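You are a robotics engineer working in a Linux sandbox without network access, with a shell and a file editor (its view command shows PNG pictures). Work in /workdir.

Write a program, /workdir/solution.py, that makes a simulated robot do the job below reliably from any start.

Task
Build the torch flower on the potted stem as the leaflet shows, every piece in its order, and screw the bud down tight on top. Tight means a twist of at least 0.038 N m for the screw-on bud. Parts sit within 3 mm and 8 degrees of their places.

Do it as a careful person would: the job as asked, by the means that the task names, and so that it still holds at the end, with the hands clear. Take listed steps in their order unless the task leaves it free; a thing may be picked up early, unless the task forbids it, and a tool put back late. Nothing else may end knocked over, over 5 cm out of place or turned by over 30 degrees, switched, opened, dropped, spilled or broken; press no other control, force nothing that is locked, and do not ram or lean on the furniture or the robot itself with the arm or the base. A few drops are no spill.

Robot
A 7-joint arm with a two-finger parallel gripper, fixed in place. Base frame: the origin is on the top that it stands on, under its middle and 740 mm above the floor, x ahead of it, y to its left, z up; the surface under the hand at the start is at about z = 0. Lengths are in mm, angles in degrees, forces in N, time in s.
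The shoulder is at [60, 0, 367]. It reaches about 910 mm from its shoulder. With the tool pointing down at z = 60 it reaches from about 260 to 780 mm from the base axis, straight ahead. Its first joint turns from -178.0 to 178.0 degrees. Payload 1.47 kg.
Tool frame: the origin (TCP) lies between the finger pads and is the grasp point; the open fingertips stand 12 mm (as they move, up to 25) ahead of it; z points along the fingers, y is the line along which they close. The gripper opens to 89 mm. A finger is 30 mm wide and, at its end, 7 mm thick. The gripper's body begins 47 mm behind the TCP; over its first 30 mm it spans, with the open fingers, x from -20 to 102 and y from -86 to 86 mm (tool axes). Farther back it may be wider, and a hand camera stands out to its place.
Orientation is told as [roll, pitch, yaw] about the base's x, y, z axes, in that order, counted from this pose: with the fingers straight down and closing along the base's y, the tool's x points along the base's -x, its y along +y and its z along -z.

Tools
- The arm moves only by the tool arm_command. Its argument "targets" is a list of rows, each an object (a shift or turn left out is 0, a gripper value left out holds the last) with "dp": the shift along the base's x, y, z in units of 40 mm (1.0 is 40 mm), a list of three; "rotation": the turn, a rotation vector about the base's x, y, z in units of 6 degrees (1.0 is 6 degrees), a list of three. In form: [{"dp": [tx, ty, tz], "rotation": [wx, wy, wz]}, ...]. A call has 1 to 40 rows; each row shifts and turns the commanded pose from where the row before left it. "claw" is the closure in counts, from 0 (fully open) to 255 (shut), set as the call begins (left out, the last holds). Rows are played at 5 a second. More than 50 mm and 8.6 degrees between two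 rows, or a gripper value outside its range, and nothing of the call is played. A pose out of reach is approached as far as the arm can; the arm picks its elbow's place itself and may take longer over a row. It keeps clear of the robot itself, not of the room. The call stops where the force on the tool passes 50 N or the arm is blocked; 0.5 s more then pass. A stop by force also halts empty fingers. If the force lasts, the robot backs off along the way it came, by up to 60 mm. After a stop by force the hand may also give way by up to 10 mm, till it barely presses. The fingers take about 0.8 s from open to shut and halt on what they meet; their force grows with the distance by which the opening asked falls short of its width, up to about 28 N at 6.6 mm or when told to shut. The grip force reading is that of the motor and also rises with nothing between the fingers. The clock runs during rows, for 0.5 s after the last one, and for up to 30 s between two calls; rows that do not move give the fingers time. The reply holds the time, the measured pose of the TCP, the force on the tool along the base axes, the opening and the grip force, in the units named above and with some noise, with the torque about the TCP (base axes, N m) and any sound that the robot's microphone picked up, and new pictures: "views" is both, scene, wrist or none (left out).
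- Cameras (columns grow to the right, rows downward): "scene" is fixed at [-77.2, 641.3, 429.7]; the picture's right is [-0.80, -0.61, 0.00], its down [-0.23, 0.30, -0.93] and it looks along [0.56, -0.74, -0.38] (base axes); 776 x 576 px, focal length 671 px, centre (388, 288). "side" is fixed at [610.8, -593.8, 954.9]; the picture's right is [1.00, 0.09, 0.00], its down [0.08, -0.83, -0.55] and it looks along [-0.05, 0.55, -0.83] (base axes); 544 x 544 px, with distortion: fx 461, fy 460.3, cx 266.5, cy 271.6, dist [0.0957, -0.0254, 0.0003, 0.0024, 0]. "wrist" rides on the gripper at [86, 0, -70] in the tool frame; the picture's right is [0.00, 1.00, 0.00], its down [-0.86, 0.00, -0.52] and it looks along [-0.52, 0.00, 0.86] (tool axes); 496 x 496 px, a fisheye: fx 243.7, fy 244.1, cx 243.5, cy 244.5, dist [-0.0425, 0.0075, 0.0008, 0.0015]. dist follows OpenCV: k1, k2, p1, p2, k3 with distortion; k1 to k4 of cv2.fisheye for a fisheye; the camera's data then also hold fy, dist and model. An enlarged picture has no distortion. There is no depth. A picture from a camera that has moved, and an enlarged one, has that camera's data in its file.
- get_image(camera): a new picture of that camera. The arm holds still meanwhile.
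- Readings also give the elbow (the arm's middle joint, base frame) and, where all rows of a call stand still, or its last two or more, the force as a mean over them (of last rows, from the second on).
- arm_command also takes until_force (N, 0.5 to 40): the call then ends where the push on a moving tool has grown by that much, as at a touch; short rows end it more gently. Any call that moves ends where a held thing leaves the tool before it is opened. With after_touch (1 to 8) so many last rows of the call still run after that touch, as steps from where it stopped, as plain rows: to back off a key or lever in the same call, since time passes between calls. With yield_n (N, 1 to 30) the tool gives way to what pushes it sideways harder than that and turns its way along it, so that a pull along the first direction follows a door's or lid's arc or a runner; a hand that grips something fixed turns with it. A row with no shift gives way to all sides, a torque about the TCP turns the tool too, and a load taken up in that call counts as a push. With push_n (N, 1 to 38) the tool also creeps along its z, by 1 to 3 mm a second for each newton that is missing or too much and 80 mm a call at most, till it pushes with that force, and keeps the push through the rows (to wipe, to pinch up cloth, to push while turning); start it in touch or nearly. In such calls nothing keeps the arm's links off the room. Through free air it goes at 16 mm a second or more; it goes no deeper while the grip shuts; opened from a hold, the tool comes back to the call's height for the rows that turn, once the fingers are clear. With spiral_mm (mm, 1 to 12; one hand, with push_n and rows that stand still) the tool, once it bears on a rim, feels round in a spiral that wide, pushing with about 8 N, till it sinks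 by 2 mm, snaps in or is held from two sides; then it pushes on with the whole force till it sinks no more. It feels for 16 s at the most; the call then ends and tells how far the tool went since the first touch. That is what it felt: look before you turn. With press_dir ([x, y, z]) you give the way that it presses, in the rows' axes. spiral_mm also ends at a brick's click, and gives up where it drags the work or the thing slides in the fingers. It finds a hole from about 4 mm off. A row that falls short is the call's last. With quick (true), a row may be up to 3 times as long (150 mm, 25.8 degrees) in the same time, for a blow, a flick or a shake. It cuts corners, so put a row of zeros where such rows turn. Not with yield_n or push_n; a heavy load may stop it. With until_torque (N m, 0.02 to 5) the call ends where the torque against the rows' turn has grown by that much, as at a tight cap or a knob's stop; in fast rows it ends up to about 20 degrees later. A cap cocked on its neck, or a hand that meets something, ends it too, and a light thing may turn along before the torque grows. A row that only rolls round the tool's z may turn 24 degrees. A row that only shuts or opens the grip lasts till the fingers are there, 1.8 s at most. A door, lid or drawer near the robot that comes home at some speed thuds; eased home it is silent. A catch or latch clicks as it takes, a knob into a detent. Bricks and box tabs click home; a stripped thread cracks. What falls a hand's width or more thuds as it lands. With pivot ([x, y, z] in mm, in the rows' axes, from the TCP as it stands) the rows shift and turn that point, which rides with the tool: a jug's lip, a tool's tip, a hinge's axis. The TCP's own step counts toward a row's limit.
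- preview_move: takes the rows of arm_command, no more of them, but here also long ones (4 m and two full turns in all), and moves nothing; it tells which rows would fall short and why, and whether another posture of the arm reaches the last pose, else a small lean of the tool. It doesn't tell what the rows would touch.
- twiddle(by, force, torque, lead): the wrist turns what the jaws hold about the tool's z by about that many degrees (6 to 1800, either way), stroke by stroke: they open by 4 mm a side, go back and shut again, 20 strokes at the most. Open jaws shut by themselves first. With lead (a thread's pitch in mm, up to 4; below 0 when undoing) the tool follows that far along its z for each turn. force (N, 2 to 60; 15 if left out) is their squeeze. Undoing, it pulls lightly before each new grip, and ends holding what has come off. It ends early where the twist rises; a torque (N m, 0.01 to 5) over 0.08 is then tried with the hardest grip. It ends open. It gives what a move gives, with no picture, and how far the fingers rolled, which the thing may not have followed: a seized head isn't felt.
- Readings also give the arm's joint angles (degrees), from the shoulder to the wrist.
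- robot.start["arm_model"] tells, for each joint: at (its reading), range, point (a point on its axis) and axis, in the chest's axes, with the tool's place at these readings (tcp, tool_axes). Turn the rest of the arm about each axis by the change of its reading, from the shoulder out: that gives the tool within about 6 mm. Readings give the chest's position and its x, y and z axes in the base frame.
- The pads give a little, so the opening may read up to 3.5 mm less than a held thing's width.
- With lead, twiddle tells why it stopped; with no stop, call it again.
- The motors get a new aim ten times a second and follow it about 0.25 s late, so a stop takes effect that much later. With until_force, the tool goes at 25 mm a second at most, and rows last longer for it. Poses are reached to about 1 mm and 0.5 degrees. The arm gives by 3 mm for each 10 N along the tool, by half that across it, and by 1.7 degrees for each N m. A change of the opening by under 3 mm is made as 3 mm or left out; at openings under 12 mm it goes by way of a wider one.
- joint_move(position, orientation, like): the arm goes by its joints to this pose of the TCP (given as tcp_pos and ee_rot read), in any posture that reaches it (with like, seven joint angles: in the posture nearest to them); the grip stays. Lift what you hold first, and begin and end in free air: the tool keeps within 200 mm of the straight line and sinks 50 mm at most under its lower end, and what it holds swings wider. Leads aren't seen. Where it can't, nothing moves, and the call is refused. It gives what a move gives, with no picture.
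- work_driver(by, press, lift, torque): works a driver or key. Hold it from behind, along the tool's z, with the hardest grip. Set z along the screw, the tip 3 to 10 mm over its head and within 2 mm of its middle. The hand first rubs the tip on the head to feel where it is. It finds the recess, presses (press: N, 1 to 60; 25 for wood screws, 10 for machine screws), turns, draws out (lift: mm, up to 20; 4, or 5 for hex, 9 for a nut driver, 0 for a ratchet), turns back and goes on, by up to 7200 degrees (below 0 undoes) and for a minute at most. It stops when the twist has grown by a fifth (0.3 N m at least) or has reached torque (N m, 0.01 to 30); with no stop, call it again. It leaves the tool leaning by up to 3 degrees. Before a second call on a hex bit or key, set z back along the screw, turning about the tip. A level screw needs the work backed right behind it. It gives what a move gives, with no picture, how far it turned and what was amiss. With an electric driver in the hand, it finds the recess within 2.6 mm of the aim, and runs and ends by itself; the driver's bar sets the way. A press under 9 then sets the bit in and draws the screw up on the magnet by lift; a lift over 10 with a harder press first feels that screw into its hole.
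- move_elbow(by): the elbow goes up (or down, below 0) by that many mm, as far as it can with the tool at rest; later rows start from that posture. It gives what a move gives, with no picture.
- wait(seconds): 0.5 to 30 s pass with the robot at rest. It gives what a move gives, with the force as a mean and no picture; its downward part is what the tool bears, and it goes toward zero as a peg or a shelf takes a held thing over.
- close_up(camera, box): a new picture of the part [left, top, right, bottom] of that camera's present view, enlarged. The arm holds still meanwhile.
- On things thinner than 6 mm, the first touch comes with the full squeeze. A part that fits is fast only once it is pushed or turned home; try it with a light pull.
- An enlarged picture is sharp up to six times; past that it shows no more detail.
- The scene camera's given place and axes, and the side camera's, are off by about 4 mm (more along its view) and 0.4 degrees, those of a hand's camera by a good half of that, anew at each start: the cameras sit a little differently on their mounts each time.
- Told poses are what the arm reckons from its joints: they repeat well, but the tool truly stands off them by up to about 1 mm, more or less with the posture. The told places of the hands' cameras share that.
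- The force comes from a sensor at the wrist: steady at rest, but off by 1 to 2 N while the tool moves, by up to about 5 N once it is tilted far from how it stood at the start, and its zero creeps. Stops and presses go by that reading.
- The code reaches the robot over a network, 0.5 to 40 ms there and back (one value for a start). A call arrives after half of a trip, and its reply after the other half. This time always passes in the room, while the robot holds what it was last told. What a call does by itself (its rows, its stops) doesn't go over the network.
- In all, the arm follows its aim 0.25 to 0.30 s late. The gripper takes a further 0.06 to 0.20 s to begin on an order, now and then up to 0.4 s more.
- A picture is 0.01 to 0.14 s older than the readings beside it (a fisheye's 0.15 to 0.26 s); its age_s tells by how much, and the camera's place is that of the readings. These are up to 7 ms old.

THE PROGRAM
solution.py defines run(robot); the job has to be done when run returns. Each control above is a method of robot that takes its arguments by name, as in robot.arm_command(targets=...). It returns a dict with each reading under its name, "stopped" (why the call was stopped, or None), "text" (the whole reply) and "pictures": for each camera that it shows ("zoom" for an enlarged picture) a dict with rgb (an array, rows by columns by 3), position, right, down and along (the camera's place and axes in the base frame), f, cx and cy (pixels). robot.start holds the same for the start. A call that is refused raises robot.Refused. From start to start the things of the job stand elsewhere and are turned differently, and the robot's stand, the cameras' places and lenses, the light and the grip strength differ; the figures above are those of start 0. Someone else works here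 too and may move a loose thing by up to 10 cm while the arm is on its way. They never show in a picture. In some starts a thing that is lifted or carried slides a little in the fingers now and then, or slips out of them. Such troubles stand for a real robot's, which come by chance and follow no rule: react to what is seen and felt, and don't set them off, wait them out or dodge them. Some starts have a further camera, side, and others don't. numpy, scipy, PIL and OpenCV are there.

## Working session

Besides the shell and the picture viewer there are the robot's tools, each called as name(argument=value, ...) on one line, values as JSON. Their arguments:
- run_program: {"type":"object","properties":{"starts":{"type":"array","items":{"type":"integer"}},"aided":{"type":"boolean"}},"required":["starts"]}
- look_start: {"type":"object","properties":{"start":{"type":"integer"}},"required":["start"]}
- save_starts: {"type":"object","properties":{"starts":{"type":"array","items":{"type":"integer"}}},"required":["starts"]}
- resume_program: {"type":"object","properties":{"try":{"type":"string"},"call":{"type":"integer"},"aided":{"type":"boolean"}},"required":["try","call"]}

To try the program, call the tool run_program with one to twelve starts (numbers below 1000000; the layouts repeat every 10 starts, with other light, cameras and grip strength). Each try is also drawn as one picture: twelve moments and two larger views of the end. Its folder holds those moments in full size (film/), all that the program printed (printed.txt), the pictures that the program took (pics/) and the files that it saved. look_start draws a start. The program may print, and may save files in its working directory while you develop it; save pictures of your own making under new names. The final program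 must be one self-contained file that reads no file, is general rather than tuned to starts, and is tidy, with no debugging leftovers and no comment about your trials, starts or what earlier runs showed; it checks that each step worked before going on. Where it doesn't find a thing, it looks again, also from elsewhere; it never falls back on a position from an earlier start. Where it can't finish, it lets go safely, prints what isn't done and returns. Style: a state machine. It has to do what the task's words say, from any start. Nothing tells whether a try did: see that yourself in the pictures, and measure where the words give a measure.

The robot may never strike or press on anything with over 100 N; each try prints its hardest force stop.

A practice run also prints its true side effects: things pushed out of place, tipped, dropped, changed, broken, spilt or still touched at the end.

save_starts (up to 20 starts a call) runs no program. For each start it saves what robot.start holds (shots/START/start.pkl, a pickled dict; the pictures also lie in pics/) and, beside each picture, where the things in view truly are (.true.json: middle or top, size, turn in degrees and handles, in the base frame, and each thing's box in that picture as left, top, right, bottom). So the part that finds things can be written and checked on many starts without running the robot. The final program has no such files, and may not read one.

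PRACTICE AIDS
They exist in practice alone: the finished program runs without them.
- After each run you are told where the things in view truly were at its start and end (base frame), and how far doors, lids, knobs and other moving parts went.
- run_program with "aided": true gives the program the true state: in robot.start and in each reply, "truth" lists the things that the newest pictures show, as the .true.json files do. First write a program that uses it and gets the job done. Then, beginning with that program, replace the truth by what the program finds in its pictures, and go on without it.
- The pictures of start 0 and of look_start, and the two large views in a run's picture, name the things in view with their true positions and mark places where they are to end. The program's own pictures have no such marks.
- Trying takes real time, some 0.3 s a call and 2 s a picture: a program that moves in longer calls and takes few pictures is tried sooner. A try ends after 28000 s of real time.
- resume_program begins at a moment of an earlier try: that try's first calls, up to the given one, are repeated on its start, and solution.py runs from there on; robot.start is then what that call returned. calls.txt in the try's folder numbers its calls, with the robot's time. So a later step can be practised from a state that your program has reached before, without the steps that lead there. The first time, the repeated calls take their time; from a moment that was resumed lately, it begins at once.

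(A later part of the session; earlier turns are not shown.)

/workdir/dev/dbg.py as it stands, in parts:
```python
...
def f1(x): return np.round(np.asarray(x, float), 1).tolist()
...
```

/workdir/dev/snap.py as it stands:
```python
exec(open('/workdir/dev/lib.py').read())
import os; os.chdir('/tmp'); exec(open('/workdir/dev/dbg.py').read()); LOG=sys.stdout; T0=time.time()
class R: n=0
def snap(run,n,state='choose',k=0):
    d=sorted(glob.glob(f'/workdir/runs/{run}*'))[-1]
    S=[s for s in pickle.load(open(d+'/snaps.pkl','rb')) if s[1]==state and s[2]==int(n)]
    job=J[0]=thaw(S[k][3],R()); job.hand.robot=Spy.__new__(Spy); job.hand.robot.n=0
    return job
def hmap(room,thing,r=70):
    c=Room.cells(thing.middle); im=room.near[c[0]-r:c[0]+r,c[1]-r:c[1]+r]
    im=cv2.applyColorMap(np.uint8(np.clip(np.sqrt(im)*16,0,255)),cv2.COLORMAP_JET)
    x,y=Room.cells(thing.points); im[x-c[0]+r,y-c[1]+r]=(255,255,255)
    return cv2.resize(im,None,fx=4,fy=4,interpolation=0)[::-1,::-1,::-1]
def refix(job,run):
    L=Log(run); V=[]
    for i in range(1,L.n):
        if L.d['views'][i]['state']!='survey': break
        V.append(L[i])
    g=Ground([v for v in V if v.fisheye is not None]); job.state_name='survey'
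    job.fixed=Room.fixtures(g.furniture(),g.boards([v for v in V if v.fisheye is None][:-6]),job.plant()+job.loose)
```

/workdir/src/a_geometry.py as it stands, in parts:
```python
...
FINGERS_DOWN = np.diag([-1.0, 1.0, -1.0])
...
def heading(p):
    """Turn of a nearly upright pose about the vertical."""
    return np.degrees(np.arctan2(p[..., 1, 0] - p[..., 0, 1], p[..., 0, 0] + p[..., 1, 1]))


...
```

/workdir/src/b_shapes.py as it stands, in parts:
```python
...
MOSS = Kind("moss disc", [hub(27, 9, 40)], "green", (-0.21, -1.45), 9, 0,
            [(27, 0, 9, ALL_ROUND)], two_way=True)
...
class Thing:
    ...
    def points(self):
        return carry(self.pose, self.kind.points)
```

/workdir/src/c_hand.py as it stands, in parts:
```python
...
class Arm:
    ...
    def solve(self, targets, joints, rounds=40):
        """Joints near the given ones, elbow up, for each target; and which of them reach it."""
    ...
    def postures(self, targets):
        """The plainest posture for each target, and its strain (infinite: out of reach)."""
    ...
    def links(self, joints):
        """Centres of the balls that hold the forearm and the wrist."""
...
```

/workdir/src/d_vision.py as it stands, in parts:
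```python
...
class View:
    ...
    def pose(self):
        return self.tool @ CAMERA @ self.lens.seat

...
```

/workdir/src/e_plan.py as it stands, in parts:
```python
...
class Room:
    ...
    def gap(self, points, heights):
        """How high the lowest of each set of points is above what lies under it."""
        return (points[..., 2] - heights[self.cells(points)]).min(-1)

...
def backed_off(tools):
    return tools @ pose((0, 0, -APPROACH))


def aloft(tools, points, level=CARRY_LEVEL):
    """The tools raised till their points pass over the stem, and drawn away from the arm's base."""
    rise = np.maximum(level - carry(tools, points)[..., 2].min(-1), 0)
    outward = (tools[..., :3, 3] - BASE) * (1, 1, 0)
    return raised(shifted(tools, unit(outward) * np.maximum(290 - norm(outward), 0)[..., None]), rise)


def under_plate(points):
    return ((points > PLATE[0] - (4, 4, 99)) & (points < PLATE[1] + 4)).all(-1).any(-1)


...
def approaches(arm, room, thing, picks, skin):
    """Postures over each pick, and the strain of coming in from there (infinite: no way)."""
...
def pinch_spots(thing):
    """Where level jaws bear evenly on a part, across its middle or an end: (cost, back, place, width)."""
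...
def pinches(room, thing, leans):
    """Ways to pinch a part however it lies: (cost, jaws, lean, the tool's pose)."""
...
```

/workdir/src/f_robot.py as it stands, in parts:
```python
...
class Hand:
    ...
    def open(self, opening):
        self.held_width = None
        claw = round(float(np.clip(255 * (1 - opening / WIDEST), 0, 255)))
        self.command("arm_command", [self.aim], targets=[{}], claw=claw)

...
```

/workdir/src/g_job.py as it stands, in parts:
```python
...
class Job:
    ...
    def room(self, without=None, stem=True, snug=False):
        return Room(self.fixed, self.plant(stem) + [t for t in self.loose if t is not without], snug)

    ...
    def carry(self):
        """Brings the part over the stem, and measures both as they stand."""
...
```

View /workdir/v/a.png

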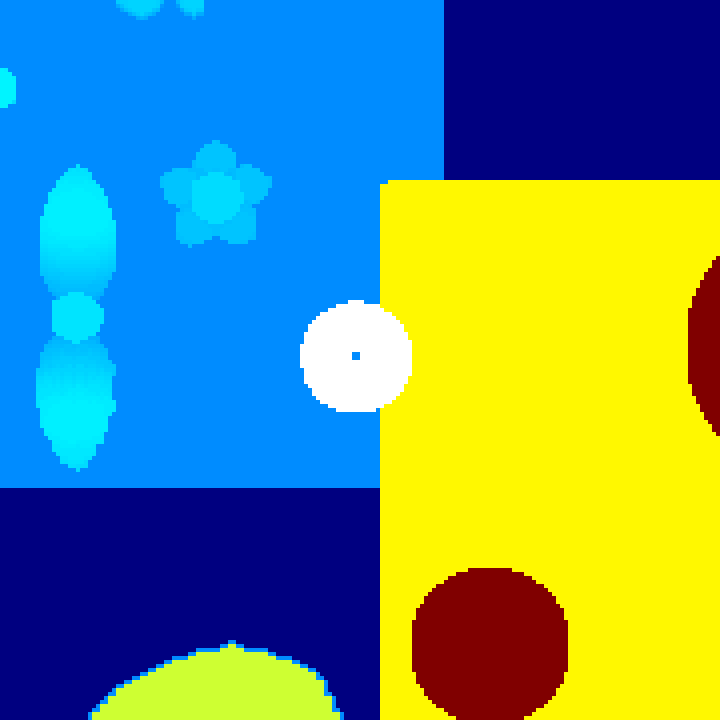

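```bash
cd /workdir && sed -n 1,300p src/d_vision.py
```

```text
# ---------------------------------------------------------------------------------------------
# Seeing.  Parts are found by colour, then their meshes are drawn onto the pictures' edges.
# ---------------------------------------------------------------------------------------------

WOOD = np.array([0.18, -0.35])
CLOTH, WALL = 85.0, 1000.0  # the heights given to what is neither wood nor a part


def above(value, level, softness):
    return np.clip((value - level) / softness + 0.5, 0, 1)


def colour_map(a, b, colour):
    """How well the log chroma a (red to green) and b (blue to green) suit a colour family."""
    off_wood = b + 1.95 * a
    if colour == "green":
        return above(-a, -0.02, 0.15) * above(-off_wood, 0.5, 0.3) * above(-b, 0.1, 0.2)
    if colour == "yellow":
        return above(a, 0.02, 0.1) * above(-off_wood, 0.42, 0.3)
    if colour == "pink":
        return above(off_wood, 0.65, 0.3) * above(b, -0.25, 0.2)
    if colour == "beige":
        return (above(off_wood, 0.05, 0.06) * above(-off_wood, -0.5, 0.2) * above(a, 0.085, 0.04)
                * above(a + b, -0.115, 0.08) * above(-a, -0.33, 0.08))
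    if colour == "clay":
        return above(a, 0.45, 0.2) * above(-b, 0.25, 0.2) * above(off_wood, 0.3, 0.2)
    if colour == "pot":
        soil = above(-abs(a + 0.02), -0.11, 0.06) * above(-abs(b + 0.06), -0.15, 0.08)
        return np.maximum(colour_map(a, b, "clay"), soil)
    if colour == "stem":
        return np.maximum(colour_map(a, b, "green"), above(b, -0.2, 0.15) * above(-a, -0.2, 0.1))
    if colour == "blue":
        return above(b - a, 0.15, 0.1) * above(b, 0, 0.1)
    return above(a, 0.07, 0.04) * above(-b, 0.21, 0.06) * above(-abs(off_wood), -0.35, 0.1)


def sample(image, pixels):
    pixels = pixels.astype(np.float32)
    return cv2.remap(image, pixels[..., 0], pixels[..., 1], cv2.INTER_LINEAR)


def disc(radius):
    return cv2.getStructuringElement(cv2.MORPH_ELLIPSE, (2 * int(radius) + 1,) * 2)


class Lens:
    """What is learnt about the hand camera: its true seat and its colour cast."""

    def __init__(self):
        self.seat, self.cast, self.calibrated = np.eye(4), np.zeros(2), False

    def learn_cast(self, views):
        wood = np.concatenate([view.chroma(smooth(view))[view.colour("wood") * view.unhidden() > 0.5]
                               for view in views])
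        if len(wood):
            self.cast = self.cast + np.median(wood, 0) - WOOD


def blurred(rgb):
    return cv2.GaussianBlur(rgb.astype(np.float32), (0, 0), 0.8)


@functools.lru_cache(12)
def smooth(view):
    return blurred(view.rgb)


class View:
    """A picture of the hand camera, with the tool's pose and opening when it was taken."""

    def __init__(self, picture, tool, opening, lens):
        self.rgb, self.tool, self.opening, self.lens = picture["rgb"], tool, opening, lens
        self.size = np.array(self.rgb.shape[1::-1])
        self.focal = np.array([picture["f"], picture.get("fy", picture["f"])])
        self.centre = np.array([picture["cx"], picture["cy"]]) - 0.5
        fisheye = picture.get("model") == "fisheye"
        self.fisheye = np.r_[picture["dist"][::-1], 1] if fisheye else None
        self.maps = {}

    @property
    def pose(self):
        return self.tool @ CAMERA @ self.lens.seat

    @property
    def eye(self):
        return self.pose[:3, 3]

    def project(self, points):
        where = self.pose
        p = (points - where[:3, 3]) @ where[:3, :3]
        if self.fisheye is None:
            return p[..., :2] / np.maximum(p[..., 2:], 1) * self.focal + self.centre
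        off_axis = norm(p[..., :2]) + 1e-9
        angle = np.arctan2(off_axis, p[..., 2])
        scale = angle * np.polyval(self.fisheye, angle ** 2) / off_axis
        return p[..., :2] * scale[..., None] * self.focal + self.centre

    def rays(self, pixels):
        p = (pixels - self.centre) / self.focal
        depth = np.ones(p.shape[:-1])
        if self.fisheye is not None:
            angle = off_axis = norm(p) + 1e-9
            for _ in range(6):
                angle = off_axis / np.polyval(self.fisheye, angle ** 2)
            depth = off_axis / np.tan(angle)
        return unit(np.concatenate([p, depth[..., None]], -1)) @ self.pose[:3, :3].T

    def on_level(self, pixels, z):
        rays = self.rays(pixels)
        return self.eye + rays * (z - self.eye[2]) / np.minimum(rays[..., 2:], -0.05)

    def pixel_size(self, point):
        across = unit(np.cross(point - self.eye, self.pose[:3, 0]))
        return 1 / (norm(self.project(point + across) - self.project(point)) + 1e-9)

    def chroma(self, rgb):
        log = np.log(rgb + 4)
        return log[..., ::2] - log[..., 1:2] - self.lens.cast.astype(np.float32)

    def colour(self, colour):
        if self.maps.get(colour, (None,))[0] is not self.lens.cast:
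            lit = above(smooth(self).max(-1), 30 if colour == "beige" else 7, 6)
            share = colour_map(*np.moveaxis(self.chroma(smooth(self)), -1, 0), colour) * lit
            self.maps[colour] = self.lens.cast, np.uint8(255 * share)
        return self.maps[colour][1] / np.float32(255)

    def behind_hand(self, points):
        return behind_hand(carry(inverse(self.tool), points), self.opening,
                           (CAMERA @ self.lens.seat)[:3, 3])

    def unhidden(self):
        """The pixels that show the room and not the hand."""
        if "room" not in self.maps:
            rays = self.rays(lattice(*(np.arange(2, n, 4) for n in self.size)))
            shown = ~self.behind_hand(self.eye + 300 * rays) & (rays @ self.pose[:3, 2] > 0.5)
            shown = cv2.erode(shown.reshape(self.size[0] // 4, -1).T.astype(np.uint8), disc(1))
            self.maps["room"] = cv2.resize(shown, tuple(self.size))
        return self.maps["room"]

    def shows(self, point):
        return sample(self.unhidden(), self.project(point)[None, None])[0, 0] > 0.5

    def silhouette(self, mesh, where):
        """The mesh's pixels, the places of its vertices and which of its quads face one way."""
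        pixels = self.project(carry(where, mesh.vertices))
        corners = pixels[mesh.quads]
        one, other = corners[:, 2] - corners[:, 0], corners[:, 3] - corners[:, 1]
        facing = one[:, 0] * other[:, 1] > one[:, 1] * other[:, 0]
        mask = np.zeros(self.size[::-1], np.uint8)
        near = (corners.max(1) > 0).all(1) & (corners.min(1) < self.size).all(1)
        for quad in np.round(np.clip(corners[facing & near], -2000, 2000) * 16).astype(np.int32):
            cv2.fillConvexPoly(mask, quad, 1, cv2.LINE_8, 4)
        return mask, pixels, facing

    def covered_by(self, things):
        bits = np.packbits(np.zeros(self.size[::-1], np.uint8))
        for thing in things:
            key = (thing.kind.name, thing.pose.tobytes())
            if key not in self.maps:
                self.maps[key] = np.packbits(self.silhouette(thing.kind.mesh, thing.pose)[0])
            bits |= self.maps[key]
        return cv2.dilate(np.unpackbits(bits, count=self.size.prod()).reshape(self.size[::-1]), disc(3))


def behind_hand(points, opening, eye=CAMERA[:3, 3]):
    """Which points, given in the tool's frame, the hand hides from its camera."""
    way = points - eye + 1e-9
    hidden = np.zeros(points.shape[:-1], bool)
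    for low, high in np.concatenate([finger_boxes(opening), BODY_BOXES[:2]]):
        a, b = (low - 0.7 - eye) / way, (high + 0.7 - eye) / way
        enter, leave = np.minimum(a, b).max(-1), np.maximum(a, b).min(-1)
        hidden |= (enter < leave) & (enter > 0) & (enter < 1)
    return hidden


def outline(view, mesh, where, blocked):
    """Visible points of a mesh's outline, with their pixels and outward normals."""
    mask, pixels, facing = view.silhouette(mesh, where)
    turning = np.flatnonzero(facing[mesh.neighbours[:, 0]] != facing[mesh.neighbours[:, 1]])
    runs = np.diff(pixels[mesh.edges[turning]], axis=1)[:, 0]
    lengths = np.minimum(norm(runs), 2000) + 1e-9
    ends = np.cumsum(lengths)
    marks = np.arange(1, lengths.sum(), np.clip(math.sqrt(mask.sum()) / 25, 2, 6))
    i = np.searchsorted(ends, marks)
    back = ((ends[i] - marks) / lengths[i])[:, None]
    first, second = mesh.vertices[mesh.edges[turning[i]].T]
    points = carry(where, first * back + second * (1 - back))
    at, normals = view.project(points), unit(runs[i][:, ::-1] * [1, -1])
    inward = pixels[mesh.quads[mesh.neighbours[turning[i]]]].mean((1, 2)) - at
    normals *= -np.sign(np.sum(normals * inward, -1, keepdims=True))
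    outer, inner = (tuple(np.clip(np.round(at + step * normals), 0, view.size - 1).astype(int).T[::-1])
                    for step in (2.2, -2.0))
    seen = ((at > 4) & (at < view.size - 5)).all(1) & (mask[inner] > mask[outer]) & (blocked[outer] == 0)
    seen &= ~view.behind_hand(points)
    return points[seen], at[seen], normals[seen]


def edge_planes(view, kind, where, reach, blocked):
    """Looks for the picture's edge within reach (mm) of each point of the outline.

    Returns rows of: the point, the direction in which its edge was sought, how far away it
    lies (mm), how plain it is (0 to 1) and the size of a pixel there.
    """
    points, at, normals = outline(view, kind.mesh, where, blocked)
    if len(points) < 5:
        return np.zeros((0, 9))
    pull = np.stack([np.sum((view.project(points + 0.1 * e) - at) * normals, -1) * 10
                     for e in np.eye(3)], -1)
    pixel = 1 / (norm(pull) + 1e-9)
    span = max(2, math.ceil(reach / np.median(pixel))) + 3
    steps = np.arange(-span, span + 1.0)
    lines = at[:, None] + normals[:, None] * steps[:, None]
    side = normals[:, None, ::-1] * [1.2, -1.2]
    profile = sum(sample(smooth(view), lines + k * side) for k in (-1, 0, 1)) / 3
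    slope = norm(profile[:, 2:] - profile[:, :-2])
    before, here, after = slope[:, :-2], slope[:, 1:-1], slope[:, 2:]
    colour = sample(view.colour(kind.colour), lines)
    inside, outside = colour[:, :-4], colour[:, 4:]
    plain = (here >= before) & (here > after)
    plain = plain * here / (here + 8) * (0.04 + 0.3 * inside + 0.66 * np.maximum(inside - outside, 0))
    best = np.arange(len(at)), (plain * np.exp(-(steps[2:-2] / (span - 2)) ** 2)).argmax(1)
    bulge = np.minimum(before[best] - 2 * here[best] + after[best], -1e-6)
    offset = steps[2:-2][best[1]] + np.clip((before[best] - after[best]) / (2 * bulge), -0.5, 0.5)
    return np.c_[points, unit(pull), offset * pixel, plain[best], pixel]


def robust_step(columns, rows, reach, known, spread):
    """The change of the unknowns that best closes the gaps, heeding what is known of them."""
    gaps, noise = rows[:, 6], np.hypot(0.25, 0.7 * rows[:, 8])
    step = np.zeros(len(known))
    for _ in range(4):
        miss = (gaps - columns @ step) / np.maximum(0.35 * reach, noise)
        weight = rows[:, 7] / (3 * noise ** 2 * (1 + miss ** 2))
        step = np.linalg.solve(columns.T @ (columns * weight[:, None]) + np.diag(spread ** -2.0),
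                               columns.T @ (weight * gaps) - known / spread ** 2)
    return step


class Fit(Thing):
    """A part's pose, drawn onto the edges of pictures from a guess.

    spread: how far the guess may be off, as turns (degrees) and shifts (mm) along the frame's axes.
    match:  the share of the visible outline that lies on an edge of the part's colour.
    Each of several pictures may be off by a little shift of its own, as the arm's readings are.
    """

    def __init__(self, kind, guess, views, reach, spread, others=(), frame=np.eye(4)):
        super().__init__(kind, guess)
        start, axes, self.match = self.middle, frame[:3, :3], 0.0
        slack = [0.2 + norm(start - view.eye) / 1000 if views[1:] else 0.01 for view in views]
        spread = np.r_[np.radians(spread[:3]), spread[3:], np.repeat(slack, 3)]
        blocked, shifts = [view.covered_by(others) for view in views], np.zeros((len(views), 3))
        for reach in np.geomspace(reach, 0.6, 4 + int(reach)):
            found = [edge_planes(view, kind, shifted(self.pose, shift), reach, mask)
                     for view, shift, mask in zip(views, shifts, blocked)]
            if sum(map(len, found)) < 12:
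                self.match = 0.0
                return
            rows, middle = np.concatenate(found), self.middle
            columns = np.c_[np.cross(rows[:, :3] - middle, rows[:, 3:6]) @ axes, rows[:, 3:6] @ axes,
                            block_diag(*(edges[:, 3:6] for edges in found))]
            known = np.r_[rotation_vector(self.pose[:3, :3] @ guess[:3, :3].T) @ axes,
                          (middle - start) @ axes, shifts.ravel()]
            step = robust_step(columns, rows, reach, known, spread)
            self.pose = (pose(middle + axes @ step[3:6], rotation(axes @ step[:3]))
                         @ shifted(self.pose, -middle))
            shifts += step[6:].reshape(-1, 3)
            close = np.abs(rows[:, 6] - columns @ step) < 0.4 + 0.7 * rows[:, 8]
            self.match = np.mean(close * np.minimum(rows[:, 7] / 0.15, 1))


def calibrate(lens, pot, sightings):
    """Finds the camera's true seat, and the pot, from pictures of the stem and the pot."""
    total = np.zeros(8)
    spread = np.r_[[math.radians(0.3)] * 3, [2.5] * 3, 10, 10]
    for reach in (7, 5, 4, 3, 2, 1, 0.6, 0.5):
        rows, columns = [], []
        for kind, view in sightings:
            found = edge_planes(view, kind, pot, reach, view.covered_by(()))
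            ways, axes = found[:, 3:6], view.pose[:3, :3]
            rows.append(found)
            columns.append(np.c_[-np.cross(found[:, :3] - view.eye, ways) @ axes,
                                 -ways @ axes, ways[:, :2]])
        rows, columns = np.concatenate(rows), np.concatenate(columns)
        step = robust_step(columns, rows, reach, total, spread)
        total += step
        lens.seat, pot = pose(total[3:6], rotation(total[:3])), shifted(pot, (*step[6:], 0))
    return pot


def blobs(view, colour, others=()):
    """Patches of a colour on the wood: (middle, radius, area, log chroma of their pixels)."""
    room = view.unhidden() * (1 - view.covered_by(others))
    colour_share = view.colour(colour) * room
    if colour == "beige":
        colour_share = cv2.blur(colour_share, (7, 7))
    mask = (colour_share > 0.5).astype(np.uint8)
    count, labels, stats, _ = cv2.connectedComponentsWithStats(cv2.dilate(mask, disc(2)))
    found = []
```

```bash
cd /workdir && sed -n 300,562p src/d_vision.py; cat src/a_geometry.py
```

```text
    found = []
    for label in range(1, count):
        x, y, width, height, area = stats[label]
        if area < 30:
            continue
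        window = np.s_[max(y - 8, 0):y + height + 8, max(x - 8, 0):x + width + 8]
        own = (labels[window] == label).astype(np.uint8)
        ring = (cv2.dilate(own, disc(6)) - cv2.dilate(own, disc(2))) * room[window]
        if np.sum(ring * view.colour("wood")[window]) <= 0.4 * ring.sum():
            continue
        rows, columns = np.nonzero(own & mask[window])
        points = view.on_level(np.c_[columns + window[1].start, rows + window[0].start], 22)
        middle = (points.min(0) + points.max(0)) / 2
        area = len(points) * view.pixel_size(middle) ** 2
        radius = norm(points - middle).max()
        faint = area < 300 or np.sum(ring * colour_share[window]) > 0.17 * ring.sum()
        if 40 < area < 30000 and not (colour == "beige" and faint):
            found.append((middle, radius, area, view.chroma(blurred(view.rgb[window]))[rows, columns]))
    return found


def worth_enlarging(view, known, around):
    """Balls (middle, radius) that hold the patches which may be parts or the pot."""
    sizes = {"green": (0, 200), "yellow": (0, 70), "pink": (0, 250), "beige": (11, 45), "pot": (35, 90)}
    patches = [middle for colour, (least, most) in sizes.items()
               for middle, radius, _, _ in blobs(view, colour, known if colour != "pot" else ())
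               if least < radius < most and norm((middle - view.eye)[:2]) < 520
               and (around is None or norm((middle - around)[:2]) < 220)]
    patches, tiles = np.reshape(patches, (-1, 3)), []
    while len(patches) and len(tiles) < 9:
        together = norm(patches[:, None] - patches) < 100
        group = together[(together.sum(1) - norm(patches - view.eye) / 1000).argmax()]
        middle = (patches[group].min(0) + patches[group].max(0)) / 2
        tiles.append((middle, norm(patches[group] - middle).max() + 70))
        patches = patches[~group]
    return tiles


def orientations(kind):
    """Turns that cover every way in which a part may lie."""
    count = np.arange(300)
    lean, towards = np.degrees(np.arccos(1 - count / 149.6)), count * 137.508
    keep = lean < (95 if kind.two_way else 181)
    tips = turn(np.c_[np.cos(np.radians(towards)), np.sin(np.radians(towards)), 0 * lean], lean)
    yaws = np.arange(0, 360 / kind.folds - 1, 12 if kind.folds < 3 else 15) if kind.folds else [0]
    return (tips[keep, None] @ turn(UP, yaws)).reshape(-1, 4, 4) @ pose(-kind.middle)


def guesses(kind, views, middle, radius, others):
    """The poses around a place whose silhouettes best cover the part's colour in all views."""
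    side, cell = 32, kind.cell
    across = np.arange(-radius, radius, max(cell, 2.0))
    places = lattice(middle[0] + across, middle[1] + across, np.arange(5, 48, max(cell, 2.0)))
    half = int((1.42 * radius + 30) / cell) + side // 2 + 2
    frames, votes = [], 0
    for view in views:
        away = unit(middle - view.eye)
        frame = pose(view.eye, squared_up([view.pose[:3, 0] - away * (away @ view.pose[:3, 0]),
                                           np.cross(away, view.pose[:3, 0]), away]))
        depth = norm(middle - view.eye)
        steps = (np.arange(4 * half) + 0.5 - 2 * half) * cell / 2
        pixels = view.project(carry(frame, lattice(steps, steps, [depth]))).reshape(4 * half, -1, 2)
        valid = view.unhidden() * (1 - view.covered_by(others))
        evidence = cv2.resize(sample((2 * view.colour(kind.colour) - 1) * valid, pixels),
                              (2 * half, 2 * half), interpolation=cv2.INTER_AREA)
        local = carry(inverse(frame), places)
        spots = np.round(local[:, :2] / local[:, 2:] * depth / cell).astype(int) + half
        spots = np.clip(spots, side // 2, 2 * half - side // 2 - 1)
        votes = votes + cv2.dilate(evidence, disc(2))[spots[:, 0], spots[:, 1]]
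        frames.append((frame, depth, evidence, spots))
    likely = np.flatnonzero(votes > max(0.75 * np.max(votes), 0.9))
    if not len(likely):
        return []
    turns = orientations(kind)
    likely = likely[::1 + len(likely) * len(turns) // 12_000_000]
    points = np.float32(kind.points[::1 + len(kind.points) // 900])
    scores = 0
    for frame, depth, evidence, spots in frames:
        local = carry(np.float32(inverse(frame) @ pose(middle) @ turns), points)
        cells = np.clip(local[..., :2] / local[..., 2:] * float(depth / cell) + side / 2, 0, side - 1)
        shapes = np.zeros((len(turns), side, side), np.float32)
        shapes[(np.arange(len(turns))[:, None], *cells.astype(np.int8).transpose(2, 0, 1))] = 1
        shapes = shapes.reshape(-1, side)
        grown = cv2.dilate(shapes, np.ones((3, 3)))
        shapes = (shapes + cv2.erode(grown, np.ones((3, 3)))) / 2
        corners, which = np.unique(spots[likely] - side // 2, axis=0, return_inverse=True)
        windows = np.lib.stride_tricks.sliding_window_view(evidence, (side, side))
        windows = windows[corners[:, 0], corners[:, 1]].reshape(len(corners), -1)
        score = shapes.reshape(len(turns), -1) @ (windows + 0.25 * np.abs(windows)).T
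        score -= 0.6 * (grown - shapes).reshape(len(turns), -1) @ np.maximum(windows, 0).T
        scores = scores + score[:, which.ravel()]
    lowest = np.float32((turns[:, 2, :3] @ points.T).min(1) + turns[:, 2, 3])[:, None] + np.float32(places[likely, 2])
    scores[(lowest < -5 - cell) | (lowest > BOARD_TOP + 10 + cell)] = -np.inf
    poses = pose(places[likely[scores.argmax(1)]]) @ turns
    scores, chosen = scores.max(1), []
    order = np.argsort(-scores)[:np.isfinite(scores).sum()]
    standing = order[tilt(turns[order]) < 1]
    for candidates, most in ((standing, 2), (order[scores[order] > max(0, 0.7 * scores.max())][:300], 7)):
        for i in candidates:
            if len(chosen) < most and all(misfit(kind, poses[i], other)[1] > 22 for other in chosen):
                chosen.append(poses[i])
    return chosen


def spins(kind):
    """The turns about the bore that leave a part looking the same."""
    count = kind.folds or 36
    return turn(UP, np.arange(count) * 360 / count)


def flips(kind):
    over = pose(kind.middle) @ turn(EY, 180) @ pose(-kind.middle)
    return np.array([np.eye(4), over][:1 + kind.two_way])


def misfit(kind, p, q):
    """How far (mm, degrees) two poses of a part are from looking the same."""
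    moves = inverse(p) @ q @ (spins(kind)[:, None] @ flips(kind)).reshape(-1, 4, 4)
    angles = angle_between(moves, np.eye(4)) if kind.folds else tilt(moves)
    return norm(carry(moves[0], kind.middle[None])[0] - kind.middle), angles.min()


def stands_out(thing, views, others):
    """Tells whether the colour of a part ends at its outline, as it would not on a cloth."""
    beyond = total = 0
    for view in views:
        mask = view.silhouette(thing.kind.mesh, thing.pose)[0]
        ring = cv2.dilate(mask, disc(3 + 3 / view.pixel_size(thing.middle))) - cv2.dilate(mask, disc(1))
        ring = ring * view.unhidden() * (1 - view.covered_by(others))
        beyond, total = beyond + np.sum(ring * view.colour(thing.kind.colour)), total + ring.sum()
    return beyond < 0.35 * total


def closest(views, point):
    """The views that show a point, the sharpest first."""
    return sorted((view for view in views if view.shows(point)), key=lambda view: view.pixel_size(point))


def find_part(kind, views, others, around=None, enough=0.6):
    """The best fit of a part among the coloured patches that other things don't explain."""
    patches = [(norm(patch[0] - view.eye), view, *patch) for view in views
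               for patch in blobs(view, kind.colour, others)]
    tried, best = [], None
    for _, view, middle, radius, area, chroma in sorted(patches, key=lambda patch: patch[0]):
        own_area = area * np.mean(norm(chroma - kind.tint) < 0.25 + 0.15 * norm(kind.tint))
        if own_area < 0.1 * kind.extent ** 2 or not 0.4 * kind.extent < radius < 220:
            continue
        if around is not None and norm(middle[:2] - around[:2]) > 160 + radius:
            continue
        if any(norm(middle - place) < 0.5 * size + 12 for place, size in tried):
            continue
        spaced = []
        for candidate in [view] + closest(views, middle):
            if all(norm(candidate.eye - taken.eye) > 25 for taken in spaced):
                spaced.append(candidate)
        if len(spaced) < 2:
            continue
        tried.append((middle, radius))
        roam = max(radius - 0.6 * kind.extent, 0) + 22
        for guess in guesses(kind, spaced[:3], middle, roam, others):
            stands = tilt(guess) < 1
            fit = Fit(kind, guess, spaced[:4], 1.5 + 0.8 * kind.cell,
                      (0.5, 0.5, 15, 10, 10, 10) if stands else (15, 15, 15, 10, 10, 10), others)
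            resting = -5 < fit.points[:, 2].min() < BOARD_TOP + 14
            merit = fit.match + 0.05 * (tilt(fit.pose) < 3)
            if resting and merit > enough and stands_out(fit, spaced[:4], others):
                best, enough = fit, merit
            if enough > 0.95:
                return best
    return best


class Ground:
    """Pictures laid out on level planes, for the things that are found from above."""

    CELL, START, COUNT = 4.0, -1000.0, 520

    def __init__(self, views):
        self.views = views
        self.steps = self.START + self.CELL * np.arange(self.COUNT)

    def layers(self, z, picture_of):
        """For each view, one of its maps laid on the level z, and how well it sees each cell."""
        points = lattice(self.steps, self.steps, [z]).reshape(self.COUNT, self.COUNT, 3)
        for view in self.views:
            pixels = view.project(points)
            seen = sample(view.unhidden(), pixels) * (view.eye[2] / norm(points - view.eye)) ** 3
            yield sample(picture_of(view), pixels), seen.astype(np.float32)

    def mean(self, z, picture_of):
        total = weight = 0
        for layer, seen in self.layers(z, picture_of):
            total, weight = total + layer * seen, weight + seen
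        return total / (weight + 0.02)

    def place(self, scores):
        return self.steps[list(np.unravel_index(scores.argmax(), scores.shape))]

    def pots(self):
        """The likeliest places of the pot: a disc of its colours with wood around it."""
        radii = np.hypot(*np.mgrid[-18:19, -18:19]) * self.CELL
        inside, outside = (radii < POT_RADIUS) & (radii > 20), (radii > 56) & (radii < 72)
        kernel = inside / inside.sum() - 2 * outside / outside.sum()
        scores = cv2.filter2D(self.mean(SOIL, lambda view: view.colour("pot")), -1, kernel)
        for _ in range(4):
            best = np.unravel_index(scores.argmax(), scores.shape)
            yield pose((*self.place(scores), 0))
            cv2.circle(scores, best[::-1], 12, -1, -1)

    def boards(self, close_views):
        """The boards, as (pose, half sizes): rectangles of wood that is lighter than around it."""
        def shade(view):
            wood = cv2.erode(view.colour("wood"), disc(1))
            return np.dstack([np.log(smooth(view)[..., 1] + 4), wood])

        slopes, weight = 0, 0.05
        for layer, seen in self.layers(BOARD_TOP, shade):
            seen = cv2.erode(seen * layer[..., 1], disc(1))
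            slope = np.dstack(np.gradient(layer[..., 0]))
            slope *= (0.15 / np.maximum(norm(slope), 0.15) * seen)[..., None]
            slopes, weight = slopes + slope, weight + seen
        slopes = (slopes / weight[..., None]).astype(np.float32)
        found = []
        for _ in BOARD_SIZES:
            options = [self.rectangle(slopes, yaw) for yaw in np.arange(0, 90, 3.0)]
            yaw = max(options, key=lambda option: option[0])[3]
            options = [self.rectangle(slopes, yaw + more) for more in np.arange(-2, 2.1, 0.5)]
            score, where, halves, _ = max(options, key=lambda option: option[0])
            if score > 0.02:
                views = closest(close_views + self.views, where[:3, 3])[:8]
                fit = Fit(board_top(halves), where, views, 5, (0.01, 0.01, 1.5, 4, 4, 0.01))
                found.append((fit.pose, halves))
                local = carry(inverse(where), lattice(self.steps, self.steps, [0]))[:, :2]
                slopes[(np.abs(local) < halves + 10).all(1).reshape(slopes.shape[:2])] = 0
        return found

    def rectangle(self, slopes, yaw):
        frame, size = turn(UP, yaw), (self.COUNT, self.COUNT)
        cells = (carry(frame, lattice(self.steps, self.steps, [0]))[:, 1::-1] - self.START) / self.CELL
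        turned = sample(slopes, cells.reshape(size + (2,))) @ frame[:2, :2].astype(np.float32)
        options = []
        for sides in (*BOARD_SIZES, *(sides[::-1] for sides in BOARD_SIZES)):
            nx, ny = (round(side / self.CELL) for side in sides)
            along_y, along_x = cv2.blur(turned[..., 0], (ny, 1)), cv2.blur(turned[..., 1], (1, nx))
            edges = [np.roll(along_y, nx // 2, 0), -np.roll(along_y, nx // 2 - nx, 0),
                     np.roll(along_x, ny // 2, 1), -np.roll(along_x, ny // 2 - ny, 1)]
            scores = (sum(np.sqrt(np.maximum(edge, 0)) for edge in edges) / 4) ** 2
            middle = self.place(scores) + np.array([nx % 2, ny % 2]) * self.CELL / 2
            options.append((scores.max(), frame @ pose((*middle, 0)), np.array(sides) / 2, yaw))
        return max(options, key=lambda option: option[0])

    def furniture(self):
        """Heights of what is neither wood nor a part: cloths are low, the rest counts as wall."""
        def seen_as(*colours):
            best = 0
            for layer, seen in self.layers(0, lambda view: sum(map(view.colour, colours))):
                best = np.maximum(best, cv2.blur(layer, (3, 3)) * (seen > 0.08))
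            return (best > 0.6).astype(np.uint8)

        taken = cv2.morphologyEx(1 - seen_as("wood"), cv2.MORPH_OPEN, disc(9))
        cloth = cv2.morphologyEx(seen_as("yellow", "blue"), cv2.MORPH_OPEN, disc(5))
        return np.where(cv2.dilate(cloth, disc(4)), CLOTH * cv2.dilate(taken, disc(4)), WALL * taken)

import contextlib
import copy
import dataclasses
import enum
import functools
import itertools
import math

import cv2
import numpy as np
from scipy.interpolate import CubicSpline
from scipy.linalg import block_diag
from scipy.spatial.transform import Rotation

# ---------------------------------------------------------------------------------------------
# Geometry.  A pose is a 4 x 4 matrix; most helpers also take stacks of them.
# ---------------------------------------------------------------------------------------------

EX, EY, UP = np.eye(3)
FINGERS_DOWN = np.diag([-1.0, 1.0, -1.0])


def norm(v):
    return np.linalg.norm(v, axis=-1)


def unit(v):
    v = np.asarray(v, float)
    return v / (norm(v)[..., None] + 1e-12)


def rotation(vector):
    """Rotation matrices for rotation vectors in radians."""
    vector = np.asarray(vector, float)
    return Rotation.from_rotvec(vector.reshape(-1, 3)).as_matrix().reshape(vector.shape + (3,))


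def rotation_vector(matrix):
    return Rotation.from_matrix(matrix.reshape(-1, 3, 3)).as_rotvec().reshape(matrix.shape[:-1])


def pose(position=(0, 0, 0), axes=np.eye(3)):
    position, axes = np.asarray(position, float), np.asarray(axes, float)
    out = np.zeros(np.broadcast_shapes(position.shape[:-1], axes.shape[:-2]) + (4, 4))
    out[..., :3, :3], out[..., :3, 3], out[..., 3, 3] = axes, position, 1.0
    return out


def turn(axis, degrees):
    return pose(axes=rotation(np.radians(degrees)[..., None] * np.asarray(axis, float)))


def inverse(p):
    axes = np.swapaxes(p[..., :3, :3], -1, -2)
    return pose(-(axes @ p[..., :3, 3:])[..., 0], axes)


def carry(p, points):
    """Points (n x 3) moved by a pose, or by each of a stack of poses."""
    return points @ np.swapaxes(p[..., :3, :3], -1, -2) + p[..., None, :3, 3]


def shifted(p, by):
    return pose(by) @ p


def raised(p, by):
    return shifted(p, np.asarray(by, float)[..., None] * UP)


def placed(p, position):
    return pose(position, p[..., :3, :3])


def angle_between(p, q):
    trace = np.sum(p[..., :3, :3] * q[..., :3, :3], axis=(-1, -2))
    return np.degrees(np.arccos(np.clip((trace - 1) / 2, -1, 1)))


def distance(p, q):
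    return norm(p[..., :3, 3] - q[..., :3, 3])


def tilt(p):
    """Angle between a pose's z and the vertical."""
    return np.degrees(np.arccos(np.clip(p[..., 2, 2], -1, 1)))


def heading(p):
    """Turn of a nearly upright pose about the vertical."""
    return np.degrees(np.arctan2(p[..., 1, 0] - p[..., 0, 1], p[..., 0, 0] + p[..., 1, 1]))


def wrap(degrees, period=360.0):
    return (degrees + period / 2) % period - period / 2


def between(p, q, shares):
    """Poses on the straight way from p to q."""
    shares = np.asarray(shares, float)[..., None]
    spin = rotation(shares * rotation_vector(q[:3, :3] @ p[:3, :3].T))
    return pose(p[:3, 3] + shares * (q[:3, 3] - p[:3, 3]), spin @ p[:3, :3])


def squared_up(columns):
    u, _, vt = np.linalg.svd(np.array(columns, float).T)
    return u @ vt


def lattice(*axes):
    return np.stack(np.meshgrid(*axes, indexing="ij"), -1).reshape(-1, len(axes)).astype(float)
```

```bash
cd /workdir && cat > dev/t42.py <<'E'
exec(open('/workdir/dev/snap.py').read())
job=snap('030_start68',0); job.state_name='x'
thing=[t for t in job.loose if t.kind is MOSS][0]; room=job.room(thing); arm=job.hand.arm
print(thing.middle,len(list(pinch_spots(thing))), [(round(c,1),b,f1(p),round(w,1)) for c,b,p,w in pinch_spots(thing) if 250<b<290])
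for cost,jaws,lean,pick in pinches(room,thing,(0, 12, 25, 40, 55, -12, -25, -40)):
    j,s=approaches(arm,room,thing,pick[None],jaws.skin)
    hov=backed_off(pick); high=aloft(hov,jaws.skin); over,strain=arm.postures(high[None]); j=over[0]; out=[]
    for step in [high+q*(hov-high) for q in (.33,.67,1)]+[pick]:
        h=j; j,r=arm.solve(step,h,14); out.append((int(r),round(float(np.abs(j-h).max()),1),int(room.gap(arm.links(j),room.widest))))
    print(round(cost,1),lean,round(heading(pick@pose(axes=FINGERS_DOWN))),f1(pick[:3,3]),s,strain,out,np.degrees(j).round(),[int(room.gap(carry(hov+s*(high-hov),jaws.skin),room.near)) for s in (0,.25,.5,.75)],under_plate(thing.points[::5]+(hov-pick)[:3,3]))
E
python dev/t42.py 2>&1 | tail -70; cat dev/t41.py
```

```text
[ 54.3 234.7  22.2] 72 [(np.float64(0.3), np.int64(255), [54.3, 234.7, 22.4], np.float64(53.9)), (np.float64(0.4), np.int64(260), [54.3, 234.7, 22.4], np.float64(54.0)), (np.float64(0.3), np.int64(265), [54.3, 234.7, 22.3], np.float64(53.9)), (np.float64(0.5), np.int64(270), [54.3, 234.7, 22.3], np.float64(54.0)), (np.float64(0.4), np.int64(275), [54.3, 234.7, 22.4], np.float64(54.0)), (np.float64(0.5), np.int64(280), [54.3, 234.8, 22.4], np.float64(54.0)), (np.float64(0.4), np.int64(285), [54.3, 234.7, 22.2], np.float64(54.1))]
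9.2 55 75 [56.4, 242.6, 44.0] [inf] [inf] [(0, 0.2, 299), (0, 0.2, 225), (0, 0.2, 154), (0, 0.1, 127)] [  76.   41.    8.  124.    3.   70. -172.] [26, 81, 135, 189] False
9.2 55 80 [55.7, 242.7, 44.0] [inf] [inf] [(0, 0.2, 299), (0, 0.2, 225), (0, 0.2, 153), (0, 0.1, 127)] [  77.   41.    9.  124.   -0.   71. -172.] [26, 81, 135, 189] False
8.8 40 85 [54.5, 237.0, 45.2] [inf] [inf] [(0, 0.2, 231), (0, 0.2, 272), (0, 0.2, 203), (0, 0.1, 168)] [  78.   29.   10.  139.   -3.   53. -172.] [35, 87, 139, 191] False
9.2 55 85 [55.0, 242.9, 43.9] [inf] [inf] [(0, 0.2, 299), (0, 0.2, 225), (0, 0.2, 153), (0, 0.1, 128)] [  78.   41.   10.  123.   -4.   71. -172.] [26, 81, 135, 189] False
9.0 40 90 [54.3, 237.0, 45.2] [inf] [inf] [(0, 0.2, 231), (0, 0.2, 272), (0, 0.2, 203), (0, 0.1, 168)] [  78.   29.   12.  139.   -7.   53. -172.] [35, 87, 139, 191] False
9.4 55 90 [54.3, 242.9, 43.9] [inf] [inf] [(0, 0.2, 299), (0, 0.2, 225), (0, 0.2, 153), (0, 0.1, 127)] [  79.   42.   11.  123.   -7.   72. -172.] [26, 81, 135, 189] False
8.9 40 95 [54.1, 237.0, 45.3] [inf] [inf] [(0, 0.2, 231), (0, 0.2, 272), (0, 0.2, 203), (0, 0.1, 168)] [105.  29. -11. 139.   5.  53. 172.] [35, 87, 139, 191] False
9.3 55 95 [53.6, 242.8, 44.0] [inf] [inf] [(0, 0.2, 299), (0, 0.2, 225), (0, 0.2, 153), (0, 0.1, 128)] [104.  41. -11. 123.   5.  71. 172.] [26, 81, 135, 189] False
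9.4 55 100 [52.9, 242.8, 44.0] [inf] [inf] [(0, 0.2, 299), (0, 0.2, 225), (0, 0.2, 153), (0, 0.1, 127)] [105.  41. -10. 123.   2.  71. 172.] [26, 81, 135, 189] False
9.2 55 105 [52.2, 242.6, 43.8] [inf] [inf] [(0, 0.2, 299), (0, 0.2, 225), (0, 0.2, 153), (0, 0.1, 127)] [106.  41.  -8. 124.  -1.  70. 172.] [26, 81, 135, 189] False
# random resting poses: usage seed count run:n,n ...
exec(open('/workdir/dev/snap.py').read())
from scipy.spatial import ConvexHull
LOG=open('/dev/null','w'); rng=np.random.default_rng(int(sys.argv[1])); 
def stable(kind):
    P=kind.points; com=P.mean(0)*[0,1,1] if kind is BOW else np.array([0,0,P[:,2].mean()*0.8 if kind.folds else P[:,2].mean()]); H=ConvexHull(P); out=[]
    for s,eq in zip(H.simplices,H.equations):
        n=eq[:3]; q=com-(com@n+eq[3])*n; a,b,c=P[s]; w=np.linalg.lstsq(np.c_[b-a,c-a],q-a,rcond=None)[0]
        if w.min()>-0.05 and w.sum()<1.05: out.append((round(np.degrees(np.arccos(np.clip(-n[2],-1,1)))/25),n))
    G={}
    for k,n in out: G.setdefault(k,[]).append(n)
    return G
for a in sys.argv[3:]:
    r,ns=a.split(':'); fixed=None
    for n in ns.split(','):
        job=snap(r,n)
        if fixed is None: refix(job,r); fixed=job.fixed
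        job.fixed=fixed; kind=job.kind; old=[t for t in job.loose if t.kind is kind]; job.loose=[t for t in job.loose if t.kind is not kind]; room=job.room(); G=stable(kind); res={}
        low=Room(fixed,[Thing(POT,job.pot)]+job.loose,True)
        for k in range(int(sys.argv[2])):
            key=sorted(G)[k%len(G) if not os.environ.get("UP") else -1]; nrm=G[key][rng.integers(len(G[key]))]
            while True:
                Rm=turn(UP,rng.uniform(0,360))@pose(axes=Rotation.align_vectors([-UP],[nrm])[0].as_matrix())
                p=job.pot[:3,3]+rng.uniform()**2*(old[0].middle-job.pot[:3,3])+rng.normal(0,70,3); p[2]=0
                T=pose(p)@Rm@pose(-kind.middle); pts=carry(T,kind.points); h=low.beneath[Room.cells(pts)]
                if h.max()==h.min() and h.max() in(0,18): break
            T=raised(T,h.max()-pts[:,2].min()); t=Thing(kind,T); job.loose.append(t); job.plan=None; job.plans_made=0; job.tried=[]; job.choose(); job.loose=[u for u in job.loose if u is not t]
            d=norm((t.middle-job.pot[:3,3])[:2])
            res.setdefault(round(tilt(T),-1),[]).append(f"NONE@{d:.0f}" if not job.plan else f"{job.plan.cost:.0f}" if job.plan.to_stem else f"a@{d:.0f}>{tilt(job.plan.home@inverse(job.plan.pick)@T):.0f}")
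        print(r[-2:],n,kind.name[:12],' | '.join(f"t{k:.0f}: "+' '.join(v) for k,v in sorted(res.items())),flush=True)
```

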